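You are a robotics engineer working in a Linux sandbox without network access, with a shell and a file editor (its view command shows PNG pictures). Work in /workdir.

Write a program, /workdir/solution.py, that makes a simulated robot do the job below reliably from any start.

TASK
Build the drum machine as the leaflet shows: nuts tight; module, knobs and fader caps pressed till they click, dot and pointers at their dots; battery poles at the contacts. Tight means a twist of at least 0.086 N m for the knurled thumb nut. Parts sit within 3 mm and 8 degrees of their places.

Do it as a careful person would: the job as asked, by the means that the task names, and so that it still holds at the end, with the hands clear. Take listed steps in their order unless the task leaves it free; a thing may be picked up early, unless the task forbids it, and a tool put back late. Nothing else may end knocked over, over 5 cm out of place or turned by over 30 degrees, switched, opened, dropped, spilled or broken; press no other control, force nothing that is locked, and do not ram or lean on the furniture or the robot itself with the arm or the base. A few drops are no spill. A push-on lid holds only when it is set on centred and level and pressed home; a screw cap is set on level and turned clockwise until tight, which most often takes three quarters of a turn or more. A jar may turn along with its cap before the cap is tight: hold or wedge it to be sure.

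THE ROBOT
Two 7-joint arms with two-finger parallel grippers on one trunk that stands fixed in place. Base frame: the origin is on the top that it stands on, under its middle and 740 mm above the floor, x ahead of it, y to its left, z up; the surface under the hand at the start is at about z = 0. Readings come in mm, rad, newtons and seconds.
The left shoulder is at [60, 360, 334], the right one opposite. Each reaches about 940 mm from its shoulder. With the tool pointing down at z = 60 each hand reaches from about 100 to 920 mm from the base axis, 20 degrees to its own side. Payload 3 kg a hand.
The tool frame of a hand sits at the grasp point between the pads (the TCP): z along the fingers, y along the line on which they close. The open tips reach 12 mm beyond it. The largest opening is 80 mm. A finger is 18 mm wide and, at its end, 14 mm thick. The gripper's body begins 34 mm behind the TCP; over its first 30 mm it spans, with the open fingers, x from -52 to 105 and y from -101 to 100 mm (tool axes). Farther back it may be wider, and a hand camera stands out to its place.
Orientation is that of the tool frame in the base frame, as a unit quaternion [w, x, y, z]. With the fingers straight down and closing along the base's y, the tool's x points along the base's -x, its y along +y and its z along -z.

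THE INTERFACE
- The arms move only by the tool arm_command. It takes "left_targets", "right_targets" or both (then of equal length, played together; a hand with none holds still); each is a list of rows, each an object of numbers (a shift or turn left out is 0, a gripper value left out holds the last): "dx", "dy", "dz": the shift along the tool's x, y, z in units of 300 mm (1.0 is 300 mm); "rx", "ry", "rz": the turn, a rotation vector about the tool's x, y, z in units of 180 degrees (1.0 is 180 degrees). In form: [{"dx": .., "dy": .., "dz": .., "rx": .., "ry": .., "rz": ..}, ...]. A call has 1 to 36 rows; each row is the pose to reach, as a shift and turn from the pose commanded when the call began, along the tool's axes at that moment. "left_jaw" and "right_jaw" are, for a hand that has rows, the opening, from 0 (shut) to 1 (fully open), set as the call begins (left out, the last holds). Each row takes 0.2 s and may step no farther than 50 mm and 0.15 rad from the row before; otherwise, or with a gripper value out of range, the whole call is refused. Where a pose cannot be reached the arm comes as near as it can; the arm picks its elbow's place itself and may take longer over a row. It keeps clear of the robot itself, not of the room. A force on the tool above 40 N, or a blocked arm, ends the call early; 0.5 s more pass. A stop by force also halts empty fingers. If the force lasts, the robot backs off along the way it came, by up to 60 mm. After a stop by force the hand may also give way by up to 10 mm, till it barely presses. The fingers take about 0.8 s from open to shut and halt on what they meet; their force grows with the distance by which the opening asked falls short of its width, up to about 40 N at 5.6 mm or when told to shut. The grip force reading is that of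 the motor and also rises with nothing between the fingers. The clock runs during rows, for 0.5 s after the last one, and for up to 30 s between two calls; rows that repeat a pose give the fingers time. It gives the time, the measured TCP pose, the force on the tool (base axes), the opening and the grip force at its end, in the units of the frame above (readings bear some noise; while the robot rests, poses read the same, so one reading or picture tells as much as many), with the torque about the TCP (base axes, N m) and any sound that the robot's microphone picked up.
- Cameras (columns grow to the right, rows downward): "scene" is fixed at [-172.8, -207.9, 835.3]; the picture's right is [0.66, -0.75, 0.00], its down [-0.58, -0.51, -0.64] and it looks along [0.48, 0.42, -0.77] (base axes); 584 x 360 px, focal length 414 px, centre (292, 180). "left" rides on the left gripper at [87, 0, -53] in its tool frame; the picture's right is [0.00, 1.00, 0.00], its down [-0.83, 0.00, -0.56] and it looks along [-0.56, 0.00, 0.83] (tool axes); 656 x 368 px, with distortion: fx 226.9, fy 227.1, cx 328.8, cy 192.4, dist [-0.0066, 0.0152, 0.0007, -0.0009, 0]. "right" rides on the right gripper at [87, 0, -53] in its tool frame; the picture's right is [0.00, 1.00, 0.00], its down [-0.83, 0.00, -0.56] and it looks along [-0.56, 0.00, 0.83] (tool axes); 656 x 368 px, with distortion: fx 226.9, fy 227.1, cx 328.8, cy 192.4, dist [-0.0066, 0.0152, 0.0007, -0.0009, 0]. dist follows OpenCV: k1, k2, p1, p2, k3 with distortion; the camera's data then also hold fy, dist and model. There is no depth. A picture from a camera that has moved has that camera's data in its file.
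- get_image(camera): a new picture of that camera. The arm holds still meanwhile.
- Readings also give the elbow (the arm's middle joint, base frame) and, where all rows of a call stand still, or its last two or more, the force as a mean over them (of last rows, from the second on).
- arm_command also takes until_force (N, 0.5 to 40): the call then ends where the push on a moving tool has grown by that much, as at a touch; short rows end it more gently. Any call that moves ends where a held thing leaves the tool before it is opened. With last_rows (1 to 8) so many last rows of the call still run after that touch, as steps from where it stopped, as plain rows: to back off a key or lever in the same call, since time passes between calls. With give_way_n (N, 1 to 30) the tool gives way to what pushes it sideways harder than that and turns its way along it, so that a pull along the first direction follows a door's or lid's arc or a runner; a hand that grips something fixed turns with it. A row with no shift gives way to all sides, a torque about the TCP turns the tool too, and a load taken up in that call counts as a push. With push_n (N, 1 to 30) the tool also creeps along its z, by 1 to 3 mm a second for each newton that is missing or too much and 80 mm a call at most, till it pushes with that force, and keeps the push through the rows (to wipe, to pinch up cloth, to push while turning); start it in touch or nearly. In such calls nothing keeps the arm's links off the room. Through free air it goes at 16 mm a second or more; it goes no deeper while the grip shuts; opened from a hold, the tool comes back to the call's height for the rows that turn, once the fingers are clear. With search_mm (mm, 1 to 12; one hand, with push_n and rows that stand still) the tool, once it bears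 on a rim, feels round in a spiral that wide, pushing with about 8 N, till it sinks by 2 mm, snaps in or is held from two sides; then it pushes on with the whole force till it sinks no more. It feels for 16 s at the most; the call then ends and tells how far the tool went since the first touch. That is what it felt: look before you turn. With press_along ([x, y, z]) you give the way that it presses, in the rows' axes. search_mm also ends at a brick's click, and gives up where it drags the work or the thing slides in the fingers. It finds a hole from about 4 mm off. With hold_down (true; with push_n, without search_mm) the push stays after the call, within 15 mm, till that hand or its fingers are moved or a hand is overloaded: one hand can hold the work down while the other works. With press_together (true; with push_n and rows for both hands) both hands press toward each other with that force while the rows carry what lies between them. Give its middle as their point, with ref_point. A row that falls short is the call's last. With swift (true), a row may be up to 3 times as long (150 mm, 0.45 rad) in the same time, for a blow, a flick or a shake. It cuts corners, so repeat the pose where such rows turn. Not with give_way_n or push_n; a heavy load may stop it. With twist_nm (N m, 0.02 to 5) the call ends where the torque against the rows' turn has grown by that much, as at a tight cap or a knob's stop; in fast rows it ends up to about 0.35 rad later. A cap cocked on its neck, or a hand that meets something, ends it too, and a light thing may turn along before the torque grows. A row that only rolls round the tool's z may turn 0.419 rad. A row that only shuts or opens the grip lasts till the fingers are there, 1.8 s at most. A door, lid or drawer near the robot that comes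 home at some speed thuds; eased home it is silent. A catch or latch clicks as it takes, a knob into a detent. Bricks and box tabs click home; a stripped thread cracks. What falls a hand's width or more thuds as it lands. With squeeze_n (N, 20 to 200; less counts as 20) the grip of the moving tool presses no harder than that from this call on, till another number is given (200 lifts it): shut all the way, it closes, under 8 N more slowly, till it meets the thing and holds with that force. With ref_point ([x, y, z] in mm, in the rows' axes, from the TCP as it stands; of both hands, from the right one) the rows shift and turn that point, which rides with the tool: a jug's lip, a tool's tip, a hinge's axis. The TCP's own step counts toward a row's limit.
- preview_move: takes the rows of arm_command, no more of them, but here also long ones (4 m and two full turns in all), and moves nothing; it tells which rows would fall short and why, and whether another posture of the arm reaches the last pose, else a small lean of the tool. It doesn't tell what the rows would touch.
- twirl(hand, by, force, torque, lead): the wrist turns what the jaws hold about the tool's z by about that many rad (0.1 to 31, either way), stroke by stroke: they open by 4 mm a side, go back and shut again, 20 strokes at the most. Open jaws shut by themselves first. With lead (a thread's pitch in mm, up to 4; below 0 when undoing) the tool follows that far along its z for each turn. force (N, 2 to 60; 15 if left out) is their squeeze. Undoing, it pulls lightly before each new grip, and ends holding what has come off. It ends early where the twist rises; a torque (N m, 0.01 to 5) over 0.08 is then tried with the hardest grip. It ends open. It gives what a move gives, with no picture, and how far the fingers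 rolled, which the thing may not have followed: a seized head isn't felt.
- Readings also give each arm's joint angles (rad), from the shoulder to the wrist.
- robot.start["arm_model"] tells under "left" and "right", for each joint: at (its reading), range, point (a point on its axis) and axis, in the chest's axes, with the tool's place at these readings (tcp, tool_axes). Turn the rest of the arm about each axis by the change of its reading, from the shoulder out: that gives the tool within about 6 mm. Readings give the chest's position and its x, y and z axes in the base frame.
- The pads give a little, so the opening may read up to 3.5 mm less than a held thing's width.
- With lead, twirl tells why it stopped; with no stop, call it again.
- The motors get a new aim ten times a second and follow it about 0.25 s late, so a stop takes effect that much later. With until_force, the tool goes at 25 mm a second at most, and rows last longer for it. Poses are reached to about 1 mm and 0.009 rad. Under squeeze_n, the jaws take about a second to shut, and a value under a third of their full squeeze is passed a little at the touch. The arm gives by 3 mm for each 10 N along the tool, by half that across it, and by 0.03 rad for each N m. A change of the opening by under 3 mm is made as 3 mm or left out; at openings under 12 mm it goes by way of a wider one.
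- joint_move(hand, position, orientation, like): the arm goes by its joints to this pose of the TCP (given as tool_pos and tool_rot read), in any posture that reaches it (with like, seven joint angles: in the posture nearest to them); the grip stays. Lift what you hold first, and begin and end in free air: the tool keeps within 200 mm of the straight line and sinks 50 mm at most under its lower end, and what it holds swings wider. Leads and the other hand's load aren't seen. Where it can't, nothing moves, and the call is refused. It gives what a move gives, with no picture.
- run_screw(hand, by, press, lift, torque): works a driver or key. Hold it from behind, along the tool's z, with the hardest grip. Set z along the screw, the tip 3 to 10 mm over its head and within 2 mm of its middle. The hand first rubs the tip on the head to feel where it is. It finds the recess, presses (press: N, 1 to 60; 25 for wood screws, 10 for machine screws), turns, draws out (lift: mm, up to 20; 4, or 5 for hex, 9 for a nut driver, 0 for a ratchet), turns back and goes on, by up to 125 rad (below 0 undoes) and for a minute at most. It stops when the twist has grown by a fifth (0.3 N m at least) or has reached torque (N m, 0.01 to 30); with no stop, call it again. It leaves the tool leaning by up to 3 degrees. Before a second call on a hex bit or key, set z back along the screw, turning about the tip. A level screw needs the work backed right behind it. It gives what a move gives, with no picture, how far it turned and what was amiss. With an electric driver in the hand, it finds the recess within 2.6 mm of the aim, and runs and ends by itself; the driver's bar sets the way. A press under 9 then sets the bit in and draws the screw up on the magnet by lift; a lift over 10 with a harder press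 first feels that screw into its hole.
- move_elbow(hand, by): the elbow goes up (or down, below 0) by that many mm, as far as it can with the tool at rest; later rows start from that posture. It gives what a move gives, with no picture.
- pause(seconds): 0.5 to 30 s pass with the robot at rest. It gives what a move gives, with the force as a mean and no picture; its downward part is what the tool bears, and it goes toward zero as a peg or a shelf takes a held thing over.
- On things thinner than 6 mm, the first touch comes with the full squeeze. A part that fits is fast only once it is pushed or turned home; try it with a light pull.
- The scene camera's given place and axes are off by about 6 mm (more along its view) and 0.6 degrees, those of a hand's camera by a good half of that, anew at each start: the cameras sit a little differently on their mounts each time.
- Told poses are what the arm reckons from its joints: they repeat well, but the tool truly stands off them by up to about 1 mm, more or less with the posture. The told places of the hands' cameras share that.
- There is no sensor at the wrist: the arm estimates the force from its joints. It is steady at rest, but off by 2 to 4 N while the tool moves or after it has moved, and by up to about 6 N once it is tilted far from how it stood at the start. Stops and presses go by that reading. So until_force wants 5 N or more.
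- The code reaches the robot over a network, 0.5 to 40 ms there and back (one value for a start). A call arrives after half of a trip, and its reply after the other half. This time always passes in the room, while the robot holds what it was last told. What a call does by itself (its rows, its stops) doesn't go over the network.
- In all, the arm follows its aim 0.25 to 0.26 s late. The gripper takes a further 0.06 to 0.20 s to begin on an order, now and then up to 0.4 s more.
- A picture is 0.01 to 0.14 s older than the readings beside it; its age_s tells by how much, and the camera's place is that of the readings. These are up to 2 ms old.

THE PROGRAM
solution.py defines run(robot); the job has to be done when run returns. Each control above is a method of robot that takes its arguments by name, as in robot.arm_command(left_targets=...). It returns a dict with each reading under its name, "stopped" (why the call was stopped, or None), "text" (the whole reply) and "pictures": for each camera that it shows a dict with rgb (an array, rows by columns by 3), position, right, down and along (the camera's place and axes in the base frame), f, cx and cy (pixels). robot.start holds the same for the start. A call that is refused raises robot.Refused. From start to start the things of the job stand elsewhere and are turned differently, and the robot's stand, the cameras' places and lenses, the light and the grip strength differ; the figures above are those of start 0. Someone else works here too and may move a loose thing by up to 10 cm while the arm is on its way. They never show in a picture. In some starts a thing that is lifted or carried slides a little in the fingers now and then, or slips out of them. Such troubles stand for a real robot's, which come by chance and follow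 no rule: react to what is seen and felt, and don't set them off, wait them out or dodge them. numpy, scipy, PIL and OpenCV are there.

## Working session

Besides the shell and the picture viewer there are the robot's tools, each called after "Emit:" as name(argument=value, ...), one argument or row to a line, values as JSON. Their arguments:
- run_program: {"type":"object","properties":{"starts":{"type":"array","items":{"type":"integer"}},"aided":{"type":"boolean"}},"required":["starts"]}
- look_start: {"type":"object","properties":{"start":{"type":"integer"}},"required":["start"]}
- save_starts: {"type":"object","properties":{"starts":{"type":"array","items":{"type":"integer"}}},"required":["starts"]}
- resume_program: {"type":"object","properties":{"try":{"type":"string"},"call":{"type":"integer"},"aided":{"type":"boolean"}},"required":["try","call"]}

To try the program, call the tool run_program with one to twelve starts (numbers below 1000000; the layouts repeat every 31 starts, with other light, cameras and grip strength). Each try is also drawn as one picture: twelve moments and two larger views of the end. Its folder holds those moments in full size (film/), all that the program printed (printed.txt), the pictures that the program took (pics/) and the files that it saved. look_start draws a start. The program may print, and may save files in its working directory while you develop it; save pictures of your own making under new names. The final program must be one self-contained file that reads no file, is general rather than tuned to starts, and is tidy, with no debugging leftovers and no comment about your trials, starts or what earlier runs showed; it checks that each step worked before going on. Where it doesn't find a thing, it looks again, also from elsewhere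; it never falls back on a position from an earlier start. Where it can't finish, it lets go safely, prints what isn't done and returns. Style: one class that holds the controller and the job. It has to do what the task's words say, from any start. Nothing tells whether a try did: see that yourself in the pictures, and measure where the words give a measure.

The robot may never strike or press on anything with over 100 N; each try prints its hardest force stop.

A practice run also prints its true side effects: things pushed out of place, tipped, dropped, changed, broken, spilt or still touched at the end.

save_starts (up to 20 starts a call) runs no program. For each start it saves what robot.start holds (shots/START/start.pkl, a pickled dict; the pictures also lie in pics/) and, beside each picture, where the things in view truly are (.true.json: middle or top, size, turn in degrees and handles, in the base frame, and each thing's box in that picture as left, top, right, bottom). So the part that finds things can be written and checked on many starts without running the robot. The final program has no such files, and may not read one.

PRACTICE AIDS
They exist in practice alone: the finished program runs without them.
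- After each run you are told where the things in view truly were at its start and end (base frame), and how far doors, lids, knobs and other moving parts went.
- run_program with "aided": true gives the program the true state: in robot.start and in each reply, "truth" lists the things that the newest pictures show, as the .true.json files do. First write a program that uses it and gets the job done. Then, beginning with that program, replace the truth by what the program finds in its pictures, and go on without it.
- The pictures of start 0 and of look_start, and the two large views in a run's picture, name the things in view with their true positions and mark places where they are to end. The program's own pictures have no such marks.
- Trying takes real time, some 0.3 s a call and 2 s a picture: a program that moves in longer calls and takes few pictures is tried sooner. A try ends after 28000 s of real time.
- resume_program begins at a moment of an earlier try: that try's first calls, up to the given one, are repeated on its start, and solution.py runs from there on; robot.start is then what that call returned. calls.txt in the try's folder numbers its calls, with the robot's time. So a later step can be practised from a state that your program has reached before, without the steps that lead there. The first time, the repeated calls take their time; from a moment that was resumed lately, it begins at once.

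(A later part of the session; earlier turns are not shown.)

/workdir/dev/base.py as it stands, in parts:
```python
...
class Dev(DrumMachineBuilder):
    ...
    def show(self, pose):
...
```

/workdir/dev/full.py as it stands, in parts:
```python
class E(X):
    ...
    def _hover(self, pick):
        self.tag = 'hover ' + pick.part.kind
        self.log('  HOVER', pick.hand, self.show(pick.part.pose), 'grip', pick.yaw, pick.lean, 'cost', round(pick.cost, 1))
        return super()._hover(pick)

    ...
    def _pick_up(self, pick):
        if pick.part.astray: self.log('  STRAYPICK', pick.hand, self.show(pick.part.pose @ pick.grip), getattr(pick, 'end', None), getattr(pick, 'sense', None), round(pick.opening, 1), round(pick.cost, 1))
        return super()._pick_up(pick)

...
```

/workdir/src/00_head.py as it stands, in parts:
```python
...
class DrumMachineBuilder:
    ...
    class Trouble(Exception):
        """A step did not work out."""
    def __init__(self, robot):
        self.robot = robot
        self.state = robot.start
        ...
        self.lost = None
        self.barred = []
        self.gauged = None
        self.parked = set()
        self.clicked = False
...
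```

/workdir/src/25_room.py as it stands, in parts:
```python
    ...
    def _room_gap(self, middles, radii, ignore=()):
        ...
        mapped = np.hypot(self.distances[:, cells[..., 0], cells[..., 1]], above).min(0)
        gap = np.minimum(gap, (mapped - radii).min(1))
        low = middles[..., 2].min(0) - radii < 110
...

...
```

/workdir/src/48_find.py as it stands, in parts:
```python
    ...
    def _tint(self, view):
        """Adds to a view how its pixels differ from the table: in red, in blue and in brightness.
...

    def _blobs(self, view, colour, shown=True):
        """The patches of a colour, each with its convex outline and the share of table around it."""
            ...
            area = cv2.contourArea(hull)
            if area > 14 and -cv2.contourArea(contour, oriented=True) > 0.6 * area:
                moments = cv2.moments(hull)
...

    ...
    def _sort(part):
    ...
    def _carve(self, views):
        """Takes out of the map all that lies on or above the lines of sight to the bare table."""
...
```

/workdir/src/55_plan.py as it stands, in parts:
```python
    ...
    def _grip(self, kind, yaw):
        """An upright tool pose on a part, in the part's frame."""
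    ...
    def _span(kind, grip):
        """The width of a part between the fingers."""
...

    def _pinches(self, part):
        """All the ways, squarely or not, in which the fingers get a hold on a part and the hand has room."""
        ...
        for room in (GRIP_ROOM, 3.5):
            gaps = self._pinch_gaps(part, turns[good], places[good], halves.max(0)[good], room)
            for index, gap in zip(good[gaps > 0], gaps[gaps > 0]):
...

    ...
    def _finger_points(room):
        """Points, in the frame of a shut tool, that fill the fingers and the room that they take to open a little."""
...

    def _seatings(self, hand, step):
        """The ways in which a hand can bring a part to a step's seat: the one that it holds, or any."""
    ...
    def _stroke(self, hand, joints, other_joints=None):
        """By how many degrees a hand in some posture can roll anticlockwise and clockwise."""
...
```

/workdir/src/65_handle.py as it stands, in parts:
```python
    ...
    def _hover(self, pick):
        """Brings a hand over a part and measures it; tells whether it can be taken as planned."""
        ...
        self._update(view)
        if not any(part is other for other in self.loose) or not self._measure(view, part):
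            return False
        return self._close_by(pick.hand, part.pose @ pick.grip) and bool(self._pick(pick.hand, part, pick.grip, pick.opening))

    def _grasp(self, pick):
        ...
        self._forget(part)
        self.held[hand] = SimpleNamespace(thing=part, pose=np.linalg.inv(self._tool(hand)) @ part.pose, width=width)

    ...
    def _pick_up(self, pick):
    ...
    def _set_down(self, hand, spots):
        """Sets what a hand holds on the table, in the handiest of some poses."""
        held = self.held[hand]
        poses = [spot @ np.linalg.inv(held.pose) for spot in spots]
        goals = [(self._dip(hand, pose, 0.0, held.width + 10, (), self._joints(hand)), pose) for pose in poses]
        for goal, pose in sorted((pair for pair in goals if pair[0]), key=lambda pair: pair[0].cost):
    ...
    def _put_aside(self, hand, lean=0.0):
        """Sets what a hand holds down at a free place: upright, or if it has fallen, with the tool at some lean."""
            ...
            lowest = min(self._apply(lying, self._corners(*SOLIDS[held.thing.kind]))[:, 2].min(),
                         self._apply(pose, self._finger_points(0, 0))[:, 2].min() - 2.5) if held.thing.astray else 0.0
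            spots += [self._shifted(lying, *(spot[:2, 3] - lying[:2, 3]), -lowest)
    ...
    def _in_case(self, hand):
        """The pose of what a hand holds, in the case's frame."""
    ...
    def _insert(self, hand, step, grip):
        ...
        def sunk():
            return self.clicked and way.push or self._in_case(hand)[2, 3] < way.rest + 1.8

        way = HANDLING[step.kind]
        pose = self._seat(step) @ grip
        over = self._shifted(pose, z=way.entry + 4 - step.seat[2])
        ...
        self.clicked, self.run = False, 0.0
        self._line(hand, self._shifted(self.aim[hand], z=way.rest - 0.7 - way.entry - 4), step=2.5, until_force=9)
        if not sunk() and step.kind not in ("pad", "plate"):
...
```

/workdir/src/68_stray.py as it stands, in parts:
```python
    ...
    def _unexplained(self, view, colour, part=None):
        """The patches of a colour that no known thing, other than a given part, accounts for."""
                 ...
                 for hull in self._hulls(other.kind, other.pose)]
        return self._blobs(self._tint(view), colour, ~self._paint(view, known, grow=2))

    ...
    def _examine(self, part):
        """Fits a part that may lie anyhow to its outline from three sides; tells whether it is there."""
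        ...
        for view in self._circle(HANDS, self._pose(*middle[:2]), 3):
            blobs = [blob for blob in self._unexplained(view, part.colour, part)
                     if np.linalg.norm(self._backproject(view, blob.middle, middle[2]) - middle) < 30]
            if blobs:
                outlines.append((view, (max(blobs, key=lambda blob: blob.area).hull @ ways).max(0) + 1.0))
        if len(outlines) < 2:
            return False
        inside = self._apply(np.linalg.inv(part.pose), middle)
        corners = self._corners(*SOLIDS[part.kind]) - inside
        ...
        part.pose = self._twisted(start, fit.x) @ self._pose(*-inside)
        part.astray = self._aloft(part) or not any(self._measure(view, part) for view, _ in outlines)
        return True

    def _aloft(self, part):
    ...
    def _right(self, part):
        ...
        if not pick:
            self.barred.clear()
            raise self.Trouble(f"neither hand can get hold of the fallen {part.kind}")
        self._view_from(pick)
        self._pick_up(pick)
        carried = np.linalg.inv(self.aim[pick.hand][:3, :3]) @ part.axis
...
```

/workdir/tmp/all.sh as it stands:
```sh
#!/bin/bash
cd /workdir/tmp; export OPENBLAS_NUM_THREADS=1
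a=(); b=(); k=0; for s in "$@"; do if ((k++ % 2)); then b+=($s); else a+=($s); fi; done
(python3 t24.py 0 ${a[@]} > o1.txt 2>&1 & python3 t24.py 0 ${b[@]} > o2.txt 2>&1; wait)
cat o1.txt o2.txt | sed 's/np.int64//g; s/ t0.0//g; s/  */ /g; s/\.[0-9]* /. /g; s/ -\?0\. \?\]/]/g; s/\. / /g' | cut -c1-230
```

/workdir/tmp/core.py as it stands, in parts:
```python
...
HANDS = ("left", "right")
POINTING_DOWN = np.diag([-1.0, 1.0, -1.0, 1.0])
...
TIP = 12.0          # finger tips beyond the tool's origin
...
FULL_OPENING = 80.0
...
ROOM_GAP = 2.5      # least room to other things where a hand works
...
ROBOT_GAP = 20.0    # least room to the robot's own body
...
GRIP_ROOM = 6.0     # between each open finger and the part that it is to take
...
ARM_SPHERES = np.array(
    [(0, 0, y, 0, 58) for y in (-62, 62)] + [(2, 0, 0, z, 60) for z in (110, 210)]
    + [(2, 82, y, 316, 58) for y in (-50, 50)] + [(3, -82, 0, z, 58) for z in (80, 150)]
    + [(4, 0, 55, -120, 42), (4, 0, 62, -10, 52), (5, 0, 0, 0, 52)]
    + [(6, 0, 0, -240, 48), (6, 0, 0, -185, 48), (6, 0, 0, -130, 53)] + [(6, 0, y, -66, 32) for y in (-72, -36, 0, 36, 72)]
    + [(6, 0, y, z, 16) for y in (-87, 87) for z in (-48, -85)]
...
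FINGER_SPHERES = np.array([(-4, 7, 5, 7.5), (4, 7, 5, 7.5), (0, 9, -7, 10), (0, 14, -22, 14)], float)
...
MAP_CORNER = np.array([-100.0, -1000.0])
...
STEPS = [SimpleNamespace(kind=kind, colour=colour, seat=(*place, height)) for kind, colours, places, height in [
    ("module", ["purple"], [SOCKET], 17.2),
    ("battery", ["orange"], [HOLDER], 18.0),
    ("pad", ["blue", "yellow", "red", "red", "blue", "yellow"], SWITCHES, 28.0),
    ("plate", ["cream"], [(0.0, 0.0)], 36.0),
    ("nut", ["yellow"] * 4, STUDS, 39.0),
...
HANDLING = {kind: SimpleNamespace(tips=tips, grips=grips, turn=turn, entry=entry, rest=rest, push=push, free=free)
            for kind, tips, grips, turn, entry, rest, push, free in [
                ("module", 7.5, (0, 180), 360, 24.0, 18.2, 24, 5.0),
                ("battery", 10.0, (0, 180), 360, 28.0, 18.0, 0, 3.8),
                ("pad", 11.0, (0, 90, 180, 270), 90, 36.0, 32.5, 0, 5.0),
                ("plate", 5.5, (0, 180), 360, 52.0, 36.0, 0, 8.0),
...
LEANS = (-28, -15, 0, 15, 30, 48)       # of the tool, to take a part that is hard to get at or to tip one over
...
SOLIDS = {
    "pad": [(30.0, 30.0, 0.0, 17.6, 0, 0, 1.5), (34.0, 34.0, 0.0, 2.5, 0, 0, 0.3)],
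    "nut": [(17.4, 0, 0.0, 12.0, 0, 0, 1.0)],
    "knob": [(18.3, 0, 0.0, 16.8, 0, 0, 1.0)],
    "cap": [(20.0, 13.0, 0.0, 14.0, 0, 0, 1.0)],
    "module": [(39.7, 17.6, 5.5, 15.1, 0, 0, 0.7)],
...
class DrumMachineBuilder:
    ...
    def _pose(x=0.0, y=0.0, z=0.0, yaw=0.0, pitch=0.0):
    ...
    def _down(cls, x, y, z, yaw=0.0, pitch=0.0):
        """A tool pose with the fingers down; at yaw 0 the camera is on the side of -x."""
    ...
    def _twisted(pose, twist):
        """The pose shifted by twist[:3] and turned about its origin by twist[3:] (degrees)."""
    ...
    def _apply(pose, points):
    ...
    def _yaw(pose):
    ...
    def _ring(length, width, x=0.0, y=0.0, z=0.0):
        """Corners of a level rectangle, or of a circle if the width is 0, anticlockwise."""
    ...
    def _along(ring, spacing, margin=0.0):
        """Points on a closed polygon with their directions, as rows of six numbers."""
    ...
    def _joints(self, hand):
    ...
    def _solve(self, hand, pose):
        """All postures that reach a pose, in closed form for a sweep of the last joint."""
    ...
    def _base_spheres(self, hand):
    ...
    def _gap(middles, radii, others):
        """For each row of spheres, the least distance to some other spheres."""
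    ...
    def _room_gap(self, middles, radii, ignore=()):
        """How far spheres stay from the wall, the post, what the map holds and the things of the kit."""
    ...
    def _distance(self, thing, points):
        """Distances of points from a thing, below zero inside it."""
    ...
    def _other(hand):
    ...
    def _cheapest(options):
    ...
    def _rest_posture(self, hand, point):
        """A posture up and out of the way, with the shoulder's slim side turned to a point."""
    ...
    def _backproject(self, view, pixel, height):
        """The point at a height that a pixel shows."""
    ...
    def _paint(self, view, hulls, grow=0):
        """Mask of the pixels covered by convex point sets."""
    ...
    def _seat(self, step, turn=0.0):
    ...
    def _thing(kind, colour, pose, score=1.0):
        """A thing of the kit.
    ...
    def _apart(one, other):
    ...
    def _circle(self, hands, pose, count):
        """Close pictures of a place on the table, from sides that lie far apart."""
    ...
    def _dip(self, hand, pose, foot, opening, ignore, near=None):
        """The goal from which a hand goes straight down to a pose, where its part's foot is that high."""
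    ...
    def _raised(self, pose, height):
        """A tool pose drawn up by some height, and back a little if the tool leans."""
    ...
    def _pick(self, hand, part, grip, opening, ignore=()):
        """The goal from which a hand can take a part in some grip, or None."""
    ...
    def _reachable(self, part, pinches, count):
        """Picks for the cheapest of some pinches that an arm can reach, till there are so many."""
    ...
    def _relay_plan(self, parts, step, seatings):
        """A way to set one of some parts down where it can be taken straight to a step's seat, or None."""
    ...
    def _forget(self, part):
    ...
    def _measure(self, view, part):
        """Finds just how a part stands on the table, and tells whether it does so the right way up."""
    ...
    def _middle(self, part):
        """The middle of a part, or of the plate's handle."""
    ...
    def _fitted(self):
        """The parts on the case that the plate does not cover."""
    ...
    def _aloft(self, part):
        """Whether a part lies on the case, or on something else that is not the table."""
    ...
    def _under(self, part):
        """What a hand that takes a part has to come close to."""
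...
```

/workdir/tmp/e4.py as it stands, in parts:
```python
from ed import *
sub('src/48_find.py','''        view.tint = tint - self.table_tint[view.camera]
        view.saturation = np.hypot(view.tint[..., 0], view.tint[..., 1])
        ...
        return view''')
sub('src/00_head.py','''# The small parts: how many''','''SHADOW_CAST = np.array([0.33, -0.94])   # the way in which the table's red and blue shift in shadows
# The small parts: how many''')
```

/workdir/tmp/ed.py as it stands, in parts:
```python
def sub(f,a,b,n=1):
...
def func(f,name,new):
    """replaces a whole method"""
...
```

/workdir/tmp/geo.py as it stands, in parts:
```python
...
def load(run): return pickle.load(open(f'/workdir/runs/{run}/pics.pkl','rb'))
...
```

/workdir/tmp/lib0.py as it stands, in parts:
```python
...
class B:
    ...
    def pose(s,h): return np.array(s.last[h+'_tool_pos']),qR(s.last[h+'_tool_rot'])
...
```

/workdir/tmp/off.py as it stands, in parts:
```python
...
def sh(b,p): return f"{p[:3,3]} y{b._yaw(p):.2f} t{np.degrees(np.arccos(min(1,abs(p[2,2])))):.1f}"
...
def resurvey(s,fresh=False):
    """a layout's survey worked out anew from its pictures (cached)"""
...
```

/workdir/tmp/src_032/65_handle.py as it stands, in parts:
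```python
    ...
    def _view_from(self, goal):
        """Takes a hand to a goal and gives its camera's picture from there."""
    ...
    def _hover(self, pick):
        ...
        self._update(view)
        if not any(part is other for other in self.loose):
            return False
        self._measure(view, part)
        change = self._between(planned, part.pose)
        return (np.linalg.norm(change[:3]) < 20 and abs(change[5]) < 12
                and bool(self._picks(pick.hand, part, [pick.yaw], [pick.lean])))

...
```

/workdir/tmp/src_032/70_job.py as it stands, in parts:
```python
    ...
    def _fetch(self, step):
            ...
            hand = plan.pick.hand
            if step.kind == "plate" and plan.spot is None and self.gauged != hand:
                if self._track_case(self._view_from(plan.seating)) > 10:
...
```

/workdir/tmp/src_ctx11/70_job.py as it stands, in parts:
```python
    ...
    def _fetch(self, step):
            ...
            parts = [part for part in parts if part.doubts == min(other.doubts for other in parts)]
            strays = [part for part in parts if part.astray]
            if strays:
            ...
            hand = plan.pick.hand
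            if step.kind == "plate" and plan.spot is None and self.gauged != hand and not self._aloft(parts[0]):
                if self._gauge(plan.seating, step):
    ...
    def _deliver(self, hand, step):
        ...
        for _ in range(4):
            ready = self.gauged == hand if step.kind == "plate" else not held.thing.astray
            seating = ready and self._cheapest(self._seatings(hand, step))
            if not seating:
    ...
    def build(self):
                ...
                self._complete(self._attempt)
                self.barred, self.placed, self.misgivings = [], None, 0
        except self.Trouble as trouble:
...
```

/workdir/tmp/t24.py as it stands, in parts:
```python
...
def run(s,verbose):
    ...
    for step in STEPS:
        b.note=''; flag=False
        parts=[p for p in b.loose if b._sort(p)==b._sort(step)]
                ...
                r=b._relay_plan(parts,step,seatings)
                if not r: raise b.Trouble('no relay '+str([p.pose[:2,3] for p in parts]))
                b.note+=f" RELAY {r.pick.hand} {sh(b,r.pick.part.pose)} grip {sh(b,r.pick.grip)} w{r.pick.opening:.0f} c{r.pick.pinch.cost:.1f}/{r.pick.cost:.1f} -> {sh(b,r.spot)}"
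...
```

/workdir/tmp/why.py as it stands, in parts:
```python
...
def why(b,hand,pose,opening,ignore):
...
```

View /workdir/tmp/a.png

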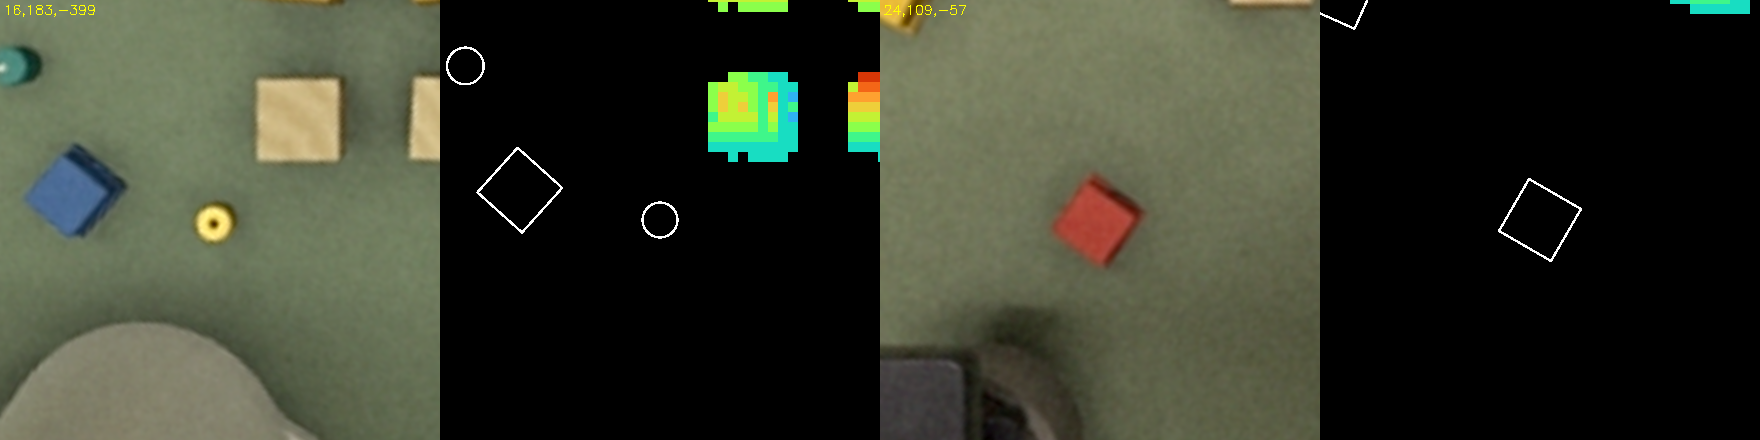

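```bash
cd /workdir/tmp && cat > t66.py <<'E'
from off import *
import core
s,x,y=map(int,sys.argv[1].split(',')); b,V=resurvey(s)
p=min(b.loose,key=lambda p:np.hypot(p.pose[0,3]-x,p.pose[1,3]-y))
b.loose=[o for o in b.loose if o is p or [t.kind for t in STEPS].index(o.kind)>=[t.kind for t in STEPS].index(p.kind)]
body=ARM_SPHERES[ARM_SPHERES[:,0]==6,1:]; F=FINGER_SPHERES+[0,13,0,0]; S=np.vstack([body,F,F*[1,-1,1,1]])
N=['l7']*3+['body']*5+['end']*4+['box','camarm','cam']+['tip','tip','fin','fin2']*2
C=list(product(range(0,360,5),range(-40,66,5),(-20,-10,0,10,20),(-5,0,5)))
T=np.array([b._pose(*p.pose[:2,3],0,yaw,lean)@b._twisted(np.eye(4),np.r_[0,0,0,roll,0,0])@POINTING_DOWN@b._pose(dx,0,-TIP) for yaw,lean,roll,dx in C])
tips=np.array([(x,y,TIP) for x in(-9,9) for y in (-27,27)]); low=(tips@T[:,:3,:3].transpose(0,2,1)+T[:,None,:3,3])[...,2].min(1); T[:,2,3]+=2-low
M=S[:,:3]@T[:,:3,:3].transpose(0,2,1)+T[:,None,:3,3]; r=S[:,3]
bases=np.vstack([b._base_spheres(h) for h in HANDS])
rob=b._gap(M,r,bases); room=np.minimum(b._room_gap(M,r,[p]),(M[...,2]-r)[:,:len(body)].min(1)-2)
sc=np.minimum(rob-ROBOT_GAP,room-ROOM_GAP); seen=set()
for k in np.argsort(-sc)[:400]:
    if (C[k][0]//15,C[k][1]//10) in seen: continue
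    seen.add((C[k][0]//15,C[k][1]//10))
    wr=N[int(np.argmin([b._gap(M[k:k+1,i:i+1],r[i:i+1],bases)[0] for i in range(len(r))]))]; wm=N[int(np.argmin([b._room_gap(M[k:k+1,i:i+1],r[i:i+1],[p])[0] for i in range(len(r))]))]
    print(C[k],f'rob {rob[k]:.0f} {wr} room {room[k]:.0f} {wm} z{T[k,2,3]:.0f}',[h[0]+('+' if b._dip(h,T[k],0,28,[p]) else '-' if len(b._solve(h,T[k])) else 'x') for h in HANDS])
    if len(seen)>14: break
E
python3 t66.py 16,183,-399
```

```text
(170, -20, 20, 0) rob 21 box room 4 body z24 ['l+', 'r-']
(165, -25, 20, -5) rob 25 box room 1 body z24 ['l-', 'r-']
(30, 55, -20, -5) rob 18 cam room -1 end z21 ['l-', 'r-']
(30, 60, -20, -5) rob 20 end room -1 end z20 ['l-', 'r-']
(180, -15, 10, 5) rob 17 box room -1 body z20 ['l-', 'r-']
(185, -5, -10, 5) rob 15 box room -2 cam z19 ['lx', 'r-']
(25, 55, -20, -5) rob 20 cam room -3 body z21 ['l-', 'r-']
(25, 60, -20, 5) rob 23 end room -3 body z20 ['l-', 'r-']
(165, -10, 20, 5) rob 15 box room 2 cam z24 ['l-', 'r-']
(145, 0, 20, 5) rob 15 box room -3 cam z23 ['l-', 'r-']
(180, -25, 20, -5) rob 18 box room -3 body z24 ['l-', 'r-']
(50, 60, 0, -5) rob 14 end room -4 end z16 ['l-', 'r-']
(35, 45, -10, -5) rob 13 cam room -3 end z20 ['l-', 'r-']
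(195, -20, 20, 5) rob 14 box room -5 body z24 ['l-', 'r-']
(140, -5, 20, 0) rob 16 body room -6 camarm z23 ['l-', 'r-']
```

```bash
cd /workdir/tmp && python3 - <<'E'
from ed import *
func('src/55_plan.py','_pinches','''
    def _bites(self, part):
        """Tool poses all round a part in which the fingers get a hold on it, squarely or not.

        They come with their stance (yaw, lean, roll), the part's half width in them and a cost.
        """
        main = 2 if not SOLIDS[part.kind][0][1] else np.abs(part.pose[2, :3]).argmin()
        square = np.degrees(np.arctan2(*part.pose[1::-1, main]))
        table = np.array(list(product(square + np.arange(0, 360, 15), LEANS, (0, -12, 12),
                                      (0, -6, 6, -12, 12, -18, 18), (3, 0, -2.5, -5))))
        stances, along, depth = table[:, :3], table[:, 3:4], table[:, 4:]
        poses = np.tile(np.eye(4), (len(table), 1, 1))
        poses[:, :3, :3] = Rotation.from_euler("ZYX", stances, degrees=True).as_matrix() @ POINTING_DOWN[:3, :3]
        poses[:, :3, 3] = self._middle(part) + along * poses[:, :3, 0] + (depth - TIP) * poses[:, :3, 2]
        skin = np.vstack([self._along(self._ring(length, width, x, y, z), 2.5)[:, :3]
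                          for length, width, foot, top, x, y, _ in SOLIDS[part.kind][part.kind == "plate":]
                          for z in np.linspace(foot, top, 2 + int((top - foot) / 3))])
        x, y, z = np.moveaxis(np.float32(self._apply(part.pose, skin) - poses[:, None, :3, 3]) @ np.float32(poses[:, :3, :3]), 2, 0)
        between, gripped = (np.abs(x) < 10) & (z < TIP + 1), (np.abs(x) < 7.5) & (z < TIP - 2)
        halves = np.array([(side * y * between).max(1) for side in (-1, 1)])
        touching = np.min([(gripped & (side * y > half[:, None] - 1)).sum(1) for side, half in zip((-1, 1), halves)], 0)
        costs = 8 / np.sqrt(touching + 0.1) + np.ptp(halves, axis=0) / 2 + np.abs(table[:, 1:4]) @ [1 / 20, 1 / 6, 1 / 10]
        good = (touching >= 2) & (halves.min(0) > 4.5)
        return poses[good], stances[good], halves.max(0)[good], costs[good]

    def _pinches(self, part):
        """The best hold on a part in each stance that leaves the hand room.

        If these are few, the hand may come down beside the part, and sweep it in as it shuts.
        """
        centred, stances, halves, costs = self._bites(part)
        pinches = {}
        for room, aside in ((GRIP_ROOM, 0), (3.5, 0), (17, 12), (17, -12), (29, 24), (29, -24)):
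            if aside and len(pinches) > 40:
                break
            poses = centred.copy()
            poses[:, :2, 3] += aside * poses[:, :2, 1]
            gaps = self._pinch_gaps(part, poses, halves, room)
            for index in np.flatnonzero((gaps > 0) & (halves + room <= FULL_OPENING / 2)):
                stance = tuple(stances[index])
                pinch = SimpleNamespace(grip=np.linalg.inv(part.pose) @ poses[index], lean=stance[1],
                                        opening=2 * (halves[index] + room),
                                        cost=costs[index] + np.sqrt(abs(room - GRIP_ROOM)) + max(4 - gaps[index] / 3, 0))
                pinches[stance] = self._cheapest([pinch, pinches.get(stance)])
        return list(pinches.values())
''')
func('src/55_plan.py','_pinch_gaps','''
    def _pinch_gaps(self, part, poses, halves, room):
        """For tool poses on a part of some half widths, by how much the open hand has more room than it needs."""
        def placed(points, spreads=np.zeros(1)):
            spread = points[:, :3] + spreads[:, None, None] * np.sign(points[:, 1:2]) * [0, 1, 0]
            return poses[:, None, :3, 3] + spread @ np.swapaxes(poses[:, :3, :3], 1, 2)

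        body = ARM_SPHERES[ARM_SPHERES[:, 0] == 6, 1:]
        fingers = np.vstack([FINGER_SPHERES, FINGER_SPHERES * [1, -1, 1, 1]])
        middles = np.concatenate([placed(body), placed(fingers, halves + room)], 1)
        radii = np.r_[body[:, 3], fingers[:, 3]]
        bases = np.vstack([self._base_spheres(hand) for hand in HANDS])
        gaps = np.minimum.reduce([self._room_gap(middles, radii, self._under(part)) - ROOM_GAP,
                                  self._gap(middles, radii, bases) - ROBOT_GAP,
                                  (middles[..., 2] - radii)[:, :len(body)].min(1) - 2 - ROOM_GAP])
        swept = placed(self._finger_points(room), halves)
        free = (gaps > 0) & (swept[..., 2].min(1) > 1.5)
        things = [other for other in self.loose if self._apart(other, part) < 80 and (other is not part or part.kind == "plate")]
        things += [self._thing("works", None, self.case.pose), *self._fitted()] * self._aloft(part)
        for thing in things:
            free[free] = self._distance(thing, swept[free]).min(1, initial=np.inf) > 1.2
        return gaps * free
''')
func('src/55_plan.py','_seatings','''
    def _crowded(self, step, grip):
        """Whether a finger in some grip would come down on a pad that sits beside a step's seat."""
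        return step.kind == "pad" and abs(grip[0, 1]) > 0.5 and any(
            other.seat[1:] == step.seat[1:] and abs(other.seat[0] - step.seat[0]) < 50 for other in self.done)

    def _seatings(self, hand, step):
        """The ways in which a hand can bring a part to a step's seat: the one that it holds, or any."""
        way, held = HANDLING[step.kind], self.held[hand]
        if held:
            grips = [self._pose(yaw=turn) @ np.linalg.inv(held.pose) for turn in range(0, 360, way.turn)]
        else:
            grips = [self._grip(step.kind, yaw) for yaw in way.grips]
        seatings = []
        for grip in grips:
            seating = self._dip(hand, self._seat(step) @ grip, step.seat[2], self._span(step.kind, grip) + way.free,
                                [self.case], self._joints(hand) if held else None)
            if seating and step.kind == "nut":
                back, on = self._stroke(hand, seating.joints, self._rest_posture(self._other(hand), seating.pose[:3, 3]))
                seating.cost += 400 / (back + on) - on / 400 if back + on >= 60 and on >= 30 else np.inf
            if seating and np.isfinite(seating.cost):
                vars(seating).update(grip=grip, yaw=round(self._yaw(grip)), cost=seating.cost + 6 * self._crowded(step, grip))
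                seatings.append(seating)
        return seatings
''')
sub('src/65_handle.py','''self._in_case(hand)[2, 3] < way.rest + 1.8

        way = HANDLING[step.kind]
''','''self._in_case(hand)[2, 3] < rest + 1.8

        way = HANDLING[step.kind]
        rest = way.rest + 4.0 * self._crowded(step, grip)
''')
sub('src/65_handle.py','z=way.rest - 0.7 - way.entry - 4','z=rest - 0.7 - way.entry - 4')
E
cd .. && ./build.sh && cd tmp && time ./all.sh 16 24 26 6
```

```text
1993 solution.py
 16 battery orange RELAY left [479 78.] y60 grip [ 2 6 20.55] y-90 w58 c4.8/5 -> [460 120.] y60 [l1] [l1] [l1] [l1] left cost 1 pick [460 120.] q5 0.0->0.0
 16 pad blue RELAY left [ 198 -328.] y48 grip [ 8 0 18.84] y-180 t15 w42 c3.6/5 -> [ 320 -280.] y48 [r1] [l1r tilt14] [l1r tilt14] [l1 tilt14] [r1] [l1] left cost 1 pick [ 320 -280.] q5 -0.0->0.0
 16 nut yellow TROUBLE no relay [array([ 183.53, -398.57])]
 16 knob teal RELAY left [ 411 -381.] y-0 grip [-0 3 19.99] y-75 t15 w30 c3.5/3 -> [ 460 -300.] y-0 [r1] [l1 tilt15] [l1 tilt15] [l1 tilt14] [r1] [l1] left cost 1 pick [ 460 -300.] q5 0.0->-0.0
16 llrrrlllrlll!llllll case [313 -26.] y-81 cpu 15
 26 module purple RELAY left [577 362.] y30 grip [ 0 0 19.3] y-90 w52 c2.1/2 -> [480 340.] y30 [l2] [l1] [l1] [l1] left cost 0 pick [480 340.] q5 0.0->-0.0
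 26 pad red [r2] [l2] [l3] left cost 6 pick [ 108 -159.] q5 -0.0->1.3
 26 pad blue RELAY right [ 169 -300.] y78 grip [12 0 20.18] y0 t48 w42 c7.6/11 -> [ 380 -200.] y78 [l4] [r2] [r2 tilt52] [r1 tilt47] [l1] [r1] right cost 1 pick [ 380 -200.] q5 -0.0->0.0
 26 cap orange RELAY right [ 497 -111.] y54 grip [ 0 0 16.] y-30 w32 c3.2/3 -> [ 460 -120.] y54 [r1] [r1] [r1] [r1] right cost 0 pick [ 460 -120.] q5 0.0->-0.0
26 llrrrlrlrrrrrrrrrrr case [307 100.] y-84 cpu 18
 24 module purple RELAY left [454 330.] y72 grip [ 0 -2 18.99] y-90 t15 w52 c2.7/3 -> [360 40.] y102 [l2] [l1 tilt15] [l2] [r2] [l1] [r1] right cost 2 pick [360 40.] q5 -0.0->-0.0
 24 battery orange [r3] [l1] [l3] left cost 13 pick [491 613.] q5 0.0->-2.5
 24 pad red RELAY left [109 -57.] y60 grip [-1 -1 17.49] y45 t15 w53 c3.6/4 -> [280 100.] y60 [r2r] [l2] [l1 tilt15] [l1 tilt15] [l3r] left cost 12 pick [280 100.] q5 -0.0->-2.5
 24 pad blue [l5r] [r3r] [l1r] [r3r] right cost 12 pick [ 82 167.] q5 0.0->-0.7
 24 pad yellow [l1r] [r2r] [l1] [r3r] right cost 25 pick [225 43.] q5 -0.0->-1.7
 24 plate cream [r4r] [l2] [l3r] left cost 6 pick [234 639.] q5 0.0->1.3
 24 nut yellow [l2] [r2] [l1] [r1r] right cost 12 pick [256 -84.] q5 0.0->0 stroke ((20), (50))
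 24 nut yellow RELAY left [432 -90.] y-0 grip [ 0 3 17.59] y-90 t15 w29 c5.7/6 -> [420 -60.] y-0 [l1 tilt15] [l1 tilt15] [l1 tilt14] [l3r] left cost 13 pick [420 -60.] q5 0.0->2 stroke ((145), (110))
 24 cap orange [r2] [l2] [l3r] left cost 7 pick [398 83.] q5 0.0->1.3
24 rlrrrlrrllrllllrrlr case [295 320.] y-110 cpu 35
 6 battery orange RELAY left [563 399.] y138 grip [ 2 -0 17.55] y-90 w58 c1.6/2 -> [460 20.] y138 [r2] [l2] [l2] [l2] [r2] [l1] [r1] right cost 2 pick [460 20.] q5 -0.0->0.0
 6 pad red RELAY left [ 324 -261.] y54 grip [-0 0 17.8] y-120 w52 c2.9/3 -> [ 460 -200.] y54 [r1] [l1] [l1] [l1] [r1] [l1] left cost 1 pick [ 460 -200.] q5 -0.0->0.0
 6 pad blue RELAY right [ 176 -300.] y18 grip [ 6 6 16.83] y45 t48 w53 c8.1/10 -> [ 400 -260.] y18 [l2] [r2] [r1 tilt48] [r1 tilt47] [l1] [r1] right cost 1 pick [ 400 -260.] q5 -0.0->-0.0
 6 plate cream RELAY left [359 446.] y147 grip [ 0 26 19.09] y90 t15 w68 c2.5/3 -> [340 400.] y147 [l1 tilt14] [l1 tilt14] [l2] [r2] [l1r] [r1r] right cost 3 pick [325 375.] q5 -0.0->0.0
6 rrrrllrlrrrrlrrrrrr case [230 91.] y4 cpu 26
real	1m2.608s
user	1m33.633s
sys	0m2.009s
```

```bash
cd /workdir/tmp && cat > t67.py <<'E'
from why import *
s,x,y=map(int,sys.argv[1].split(',')); b,V=resurvey(s)
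p=min(b.loose,key=lambda p:np.hypot(p.pose[0,3]-x,p.pose[1,3]-y))
K=[t.kind for t in STEPS]; b.loose=[o for o in b.loose if K.index(o.kind)>=K.index(p.kind)]
c,st,h,co=b._bites(p); print(len(c),sorted({tuple(r) for r in st[:,1:]}))
P=b._pinches(p); print(len(P))
for q in sorted(P,key=lambda q:q.cost)[:12]:
    T=p.pose@q.grip; print(sh(b,q.grip),round(q.opening),round(q.cost,1),[(h[0],bool(b._pick(h,p,q.grip,q.opening)),why(b,h,T,q.opening,[p]),why(b,h,b._raised(T,62),q.opening,[p])) for h in HANDS])
E
python3 t67.py 16,183,-399
```

```text
2784 [(np.float64(-28.0), np.float64(-12.0)), (np.float64(-28.0), np.float64(0.0)), (np.float64(-28.0), np.float64(12.0)), (np.float64(-15.0), np.float64(-12.0)), (np.float64(-15.0), np.float64(0.0)), (np.float64(-15.0), np.float64(12.0)), (np.float64(0.0), np.float64(-12.0)), (np.float64(0.0), np.float64(0.0)), (np.float64(0.0), np.float64(12.0)), (np.float64(15.0), np.float64(-12.0)), (np.float64(15.0), np.float64(0.0)), (np.float64(15.0), np.float64(12.0)), (np.float64(30.0), np.float64(-12.0)), (np.float64(30.0), np.float64(0.0)), (np.float64(30.0), np.float64(12.0)), (np.float64(48.0), np.float64(-12.0)), (np.float64(48.0), np.float64(0.0)), (np.float64(48.0), np.float64(12.0))]
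0
```

```bash
cd /workdir/tmp && cat > t68.py <<'E'
from why import *
s,x,y=map(int,sys.argv[1].split(',')); b,V=resurvey(s)
p=min(b.loose,key=lambda p:np.hypot(p.pose[0,3]-x,p.pose[1,3]-y))
K=[t.kind for t in STEPS]; b.loose=[o for o in b.loose if K.index(o.kind)>=K.index(p.kind)]
body=ARM_SPHERES[ARM_SPHERES[:,0]==6,1:]; N=['l7']*3+['body']*5+['end']*4+['box','camarm','cam']+['tip','tip','fin','fin2']*2
c,st,h,co=b._bites(p); bases=np.vstack([b._base_spheres(h) for h in HANDS])
for room,aside in ((3.5,0),(17,12),(17,-12),(29,24),(29,-24)):
    T=c.copy(); T[:,:2,3]+=aside*T[:,:2,1]
    F=FINGER_SPHERES+[0,8.7+room,0,0]; S=np.vstack([body,F,F*[1,-1,1,1]]); M=S[:,:3]@T[:,:3,:3].transpose(0,2,1)+T[:,None,:3,3]; r=S[:,3]
    sw=b._finger_points(room); sw[:,1]+=8.7*np.sign(sw[:,1]); low=(sw@T[:,:3,:3].transpose(0,2,1)+T[:,None,:3,3])[...,2].min(1)
    rob=b._gap(M,r,bases); rm=np.minimum(b._room_gap(M,r,[p]),(M[...,2]-r)[:,:len(body)].min(1)-2); sc=np.minimum(rob-ROBOT_GAP,rm-ROOM_GAP)-99*(low<1.5)
    for k in np.argsort(-sc)[:3]:
        wr=N[int(np.argmin([b._gap(M[k:k+1,i:i+1],r[i:i+1],bases)[0] for i in range(len(r))]))]; wm=N[int(np.argmin([b._room_gap(M[k:k+1,i:i+1],r[i:i+1],[p])[0] for i in range(len(r))]))]
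        print(room,aside,st[k],f'rob {rob[k]:.0f} {wr} room {rm[k]:.0f} {wm} low {low[k]:.1f} cost {co[k]:.1f}')
i,j=np.round((np.array([235,-447])-MAP_CORNER)/5).astype(int); print((b.solid.sum(0)[i-7:i+8,j-7:j+8]*10)[::-1,::-1])
E
python3 t68.py 16,183,-399; python3 - <<'E'
import pickle
A=pickle.load(open('/workdir/tmp/truth_all.pkl','rb'))
print({t['name'] for s in A for t in A[s]})
E
```

```text
3.5 0 [180. -15.   0.] rob 17 box room -1 body low 6.1 cost 4.7
3.5 0 [180. -15.   0.] rob 17 box room -2 body low 3.7 cost 3.4
3.5 0 [180. -15.   0.] rob 11 box room 3 cam low 7.6 cost 5.9
17 12 [180. -15.   0.] rob 15 box room -6 cam low 2.3 cost 3.9
17 12 [180. -15.   0.] rob 16 box room -6 cam low 5.2 cost 4.6
17 12 [180. -15.   0.] rob 16 box room -6 cam low 7.6 cost 5.9
17 -12 [180. -15.   0.] rob 14 box room -0 body low 6.1 cost 4.7
17 -12 [180. -15.   0.] rob 13 box room -1 body low 3.7 cost 3.4
17 -12 [180. -15.   0.] rob 19 box room -6 body low 4.5 cost 6.9
29 24 [180.   0.   0.] rob 10 l7 room -9 camarm low 8.5 cost 5.1
29 24 [150. -28.   0.] rob 33 box room -12 camarm low 4.0 cost 5.4
29 24 [180.   0.   0.] rob 10 l7 room -12 camarm low 6.0 cost 3.8
29 -24 [165. -28.   0.] rob 24 box room -3 cam low 4.8 cost 8.1
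29 -24 [165. -15.   0.] rob 17 box room -4 cam low 3.7 cost 3.4
29 -24 [165. -15.   0.] rob 24 box room -4 cam low 4.5 cost 6.9
[[ 0  0  0  0  0  0  0  0  0  0  0  0  0  0  0]
 [ 0  0  0  0  0  0  0  0  0  0  0  0  0  0  0]
 [ 0  0  0  0  0  0  0  0  0  0  0  0  0  0  0]
 [ 0  0  0  0  0 60 60 50 50 40 40  0  0  0  0]
 [ 0  0  0 60 70 70 60 60 50 50 40 40  0  0  0]
 [ 0  0  0 60 80 70 70 60 50 90 40 30  0  0  0]
 [ 0  0  0 60 80 70 80 60 50 80 40 50  0  0  0]
 [ 0  0  0 50 70 70 70 70 50 70 40 30  0  0  0]
 [ 0  0  0 60 60 60 60 60 50 60 40 40  0  0  0]
 [ 0  0  0 50 50 50 50 50 50 50 40 40  0  0  0]
 [ 0  0  0 40 40 40 40 40 40 40 40 40  0  0  0]
 [ 0  0  0  0  0 40  0 40 40 40 40  0  0  0  0]
 [ 0  0  0  0  0  0  0  0  0  0  0  0  0  0  0]
 [ 0  0  0  0  0  0  0  0  0  0  0  0  0  0  0]
 [ 0  0  0  0  0  0  0  0  0  0  0  0  0  0  0]]
{'fader cap', 'knurled thumb nut', 'yellow drum pad', 'red drum pad', 'teal pointer knob', 'drum machine case', 'blue drum pad', 'face plate', 'drum machine leaflet', 'black pointer knob', 'sound module', 'square battery'}
```

```bash
cd /workdir/tmp && python3 - <<'E'
from ed import *
func('src/68_stray.py','_right','''
    def _tipping(self, part, pinch):
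        """The tool's lean at which a fallen part is best set down from a pinch, and what that costs.

        A part on its head is to come on its side, any other on its foot or head. It is tipped on the
        way that it went before, and never stood on its end.
        """
        length, width = SOLIDS[part.kind][0][:2]
        upright = abs(part.pose[2, 2])
        on_head = upright > 0.9 and not self._aloft(part)
        onward = (part.pose @ pinch.grip)[:3, 1] @ part.axis * (not 0.35 < upright < 0.9)
        costs = {}
        for end in LEANS:
            rises = np.abs(self._down(0, 0, 0, 0, end) @ np.linalg.inv(pinch.grip))[2]
            costs[end] = (14 * (rises[2] if on_head else 1 - rises[2] ** 2) + 8 * rises[0] * (0 < width < length)
                          - 6 * onward * np.clip((end - pinch.lean) / 60, -1, 1) + abs(end) / 40)
        return min(costs.items(), key=lambda pair: pair[1])

    def _right(self, part):
        """Takes a fallen part off the case, or tips it over on to its next side."""
        if part.kind != "plate" and not self._examine(part):
            part.astray, part.doubts = False, part.doubts + 1
            if self._aloft(part):
                self._forget(part)
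            return
        if not (part.astray or self._aloft(part)):
            return
        pinches = self._pinches(part)
        for pinch in pinches:
            pinch.end, cost = self._tipping(part, pinch)
            pinch.cost += cost
        pick = self._cheapest(self._reachable(part, pinches, 6))
        if not pick:
            self._look_closer([part])
            raise self.Trouble(f"neither hand can get hold of the fallen {part.kind}")
        if part.astray:
            self._view_from(pick)
        elif not self._hover(pick):
            return
        self._pick_up(pick)
        turn = pick.pinch.end - pick.pinch.lean
        axis = [0, np.sign(turn), 0] if abs(turn) > 40 else part.axis @ self.aim[pick.hand][:3, :3]
        self._put_aside(pick.hand, pick.pinch.end)
        part.axis = self.aim[pick.hand][:3, :3] @ axis
''')
sub('src/68_stray.py','''        part.astray = self._aloft(part) or not any(self._measure(view, part) for view, _ in outlines)
        return True
''','''        part.astray, part.doubts = True, 0
        if not self._aloft(part):
            self._confirm([view for view, _ in outlines], part)
        return True

    def _confirm(self, views, part):
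        """Takes a part to stand upright if most of some pictures show that."""
        copies = [self._thing(*self._sort(part), part.pose) for _ in views]
        upright = [copy for view, copy in zip(views, copies) if self._measure(view, copy)]
        part.astray = 2 * len(upright) < len(views)
        if not part.astray:
            part.pose, part.measured, part.doubts = upright[0].pose, True, 0

    def _look_closer(self, parts):
        """Maps what stands round some parts that no hand can get at, and lets the hands come closer to it."""
        self.barred.clear()
        self.leeway = min(self.leeway + 2, 6)
        for part in parts:
            part.doubts += 1
        for part in parts:
            views = self._circle(HANDS, self._pose(*self._middle(part)[:2]), 4)
            self._carve(views)
            if part.kind != "plate" and not part.astray:
                self._confirm(views, part)
''')
sub('src/68_stray.py','''            blobs = [blob for blob in self._unexplained(view, part.colour, part)
                     if np.linalg.norm(self._backproject(view, blob.middle, middle[2]) - middle) < 30]
            if blobs:
                outlines.append((view, (max(blobs, key=lambda blob: blob.area).hull @ ways).max(0) + 1.0))
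''','''            blobs = [blob for blob in self._unexplained(view, part.colour, part)
                     if np.linalg.norm(self._backproject(view, blob.middle, middle[2]) - middle) < 30]
            if blobs:
                largest = max(blobs, key=lambda blob: blob.area)
                pieces = [blob.hull for blob in blobs if blob is largest or part.kind == "module"]
                outlines.append((view, (np.vstack(pieces) @ ways).max(0) + 1.0))
''')
sub('src/68_stray.py','''return self._blobs(self._tint(view), colour, ~self._paint(view, known, grow=2))''','''return self._blobs(self._tint(view), colour, ~self._paint(view, known, grow=2), filled=0.25)''')
sub('src/48_find.py','def _blobs(self, view, colour, shown=True):','def _blobs(self, view, colour, shown=True, filled=0.6):')
sub('src/48_find.py','> 0.6 * area:','> filled * area:')
sub('src/25_room.py','(mapped - radii).min(1))','(mapped - radii).min(1) + self.leeway)')
sub('src/00_head.py','''        self.barred = []
''','''        self.barred = []
        self.leeway = 0.0
''')
sub('src/70_job.py','''                self.barred.clear()
                for part in parts:
                    part.doubts += 1
                raise''','''                self._look_closer(parts)
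                raise''')
sub('src/70_job.py','strays = [part for part in parts if part.astray]','strays = [part for part in parts if part.astray or self._aloft(part)]')
sub('src/70_job.py',' and self.gauged != hand and not self._aloft(parts[0]):',' and self.gauged != hand:')
sub('src/70_job.py','self.barred, self.placed, self.misgivings = [], None, 0','self.barred, self.leeway, self.placed, self.misgivings = [], 0.0, None, 0')
sub('src/70_job.py','''            ready = self.gauged == hand if step.kind == "plate" else not held.thing.astray
''','''            ready = held.tries <= 2 and (self.gauged == hand if step.kind == "plate" else not held.thing.astray)
''')
sub('src/70_job.py','''        held = self.held[hand]
        for _ in range(4):''','''        held = self.held[hand]
        held.tries += 1
        for _ in range(4):''')
sub('src/65_handle.py','''@ part.pose, width=width)''','''@ part.pose, width=width, tries=0)''')
sub('src/65_handle.py','self._finger_points(0, 0)','self._finger_points(held.width / 2)')
sub('src/65_handle.py','''        if not any(part is other for other in self.loose) or not self._measure(view, part):
            return False
''','''        if not any(part is other for other in self.loose):
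            return False
        if not self._measure(view, part):
            self.barred.append(pick)
            return False
''')
sub('dev/full.py',"'grip', pick.yaw, pick.lean,","'grip', self.show(pick.grip), 'w', round(pick.opening),")
sub('dev/full.py',"getattr(pick, 'end', None), getattr(pick, 'sense', None),","pick.pinch.lean, pick.pinch.end,")
sub('tmp/t24.py',"if not r: raise","if not r: b.leeway=4; b.note+=' LEEWAY'; r=b._relay_plan(parts,step,seatings)\n                if not r: raise")
sub('tmp/t24.py',"b.note=''; flag=False","b.note=''; flag=False; b.leeway=0")
E
cd .. && ./build.sh && cd tmp && time ./all.sh 16 0 | grep -v "RELAY.*c[0-5]\.[0-9]/[0-6] "
```

```text
2046 solution.py
 16 nut yellow LEEWAY TROUBLE no relay [array([ 183.53, -398.57])]
16 llrrrlllrlll!llllll case [313 -26.] y-81 cpu 16
0 lrrrrrrrllrrrrrrrrr case [319 280.] y-90 cpu 24
real	0m28.075s
user	0m42.600s
sys	0m1.491s
```

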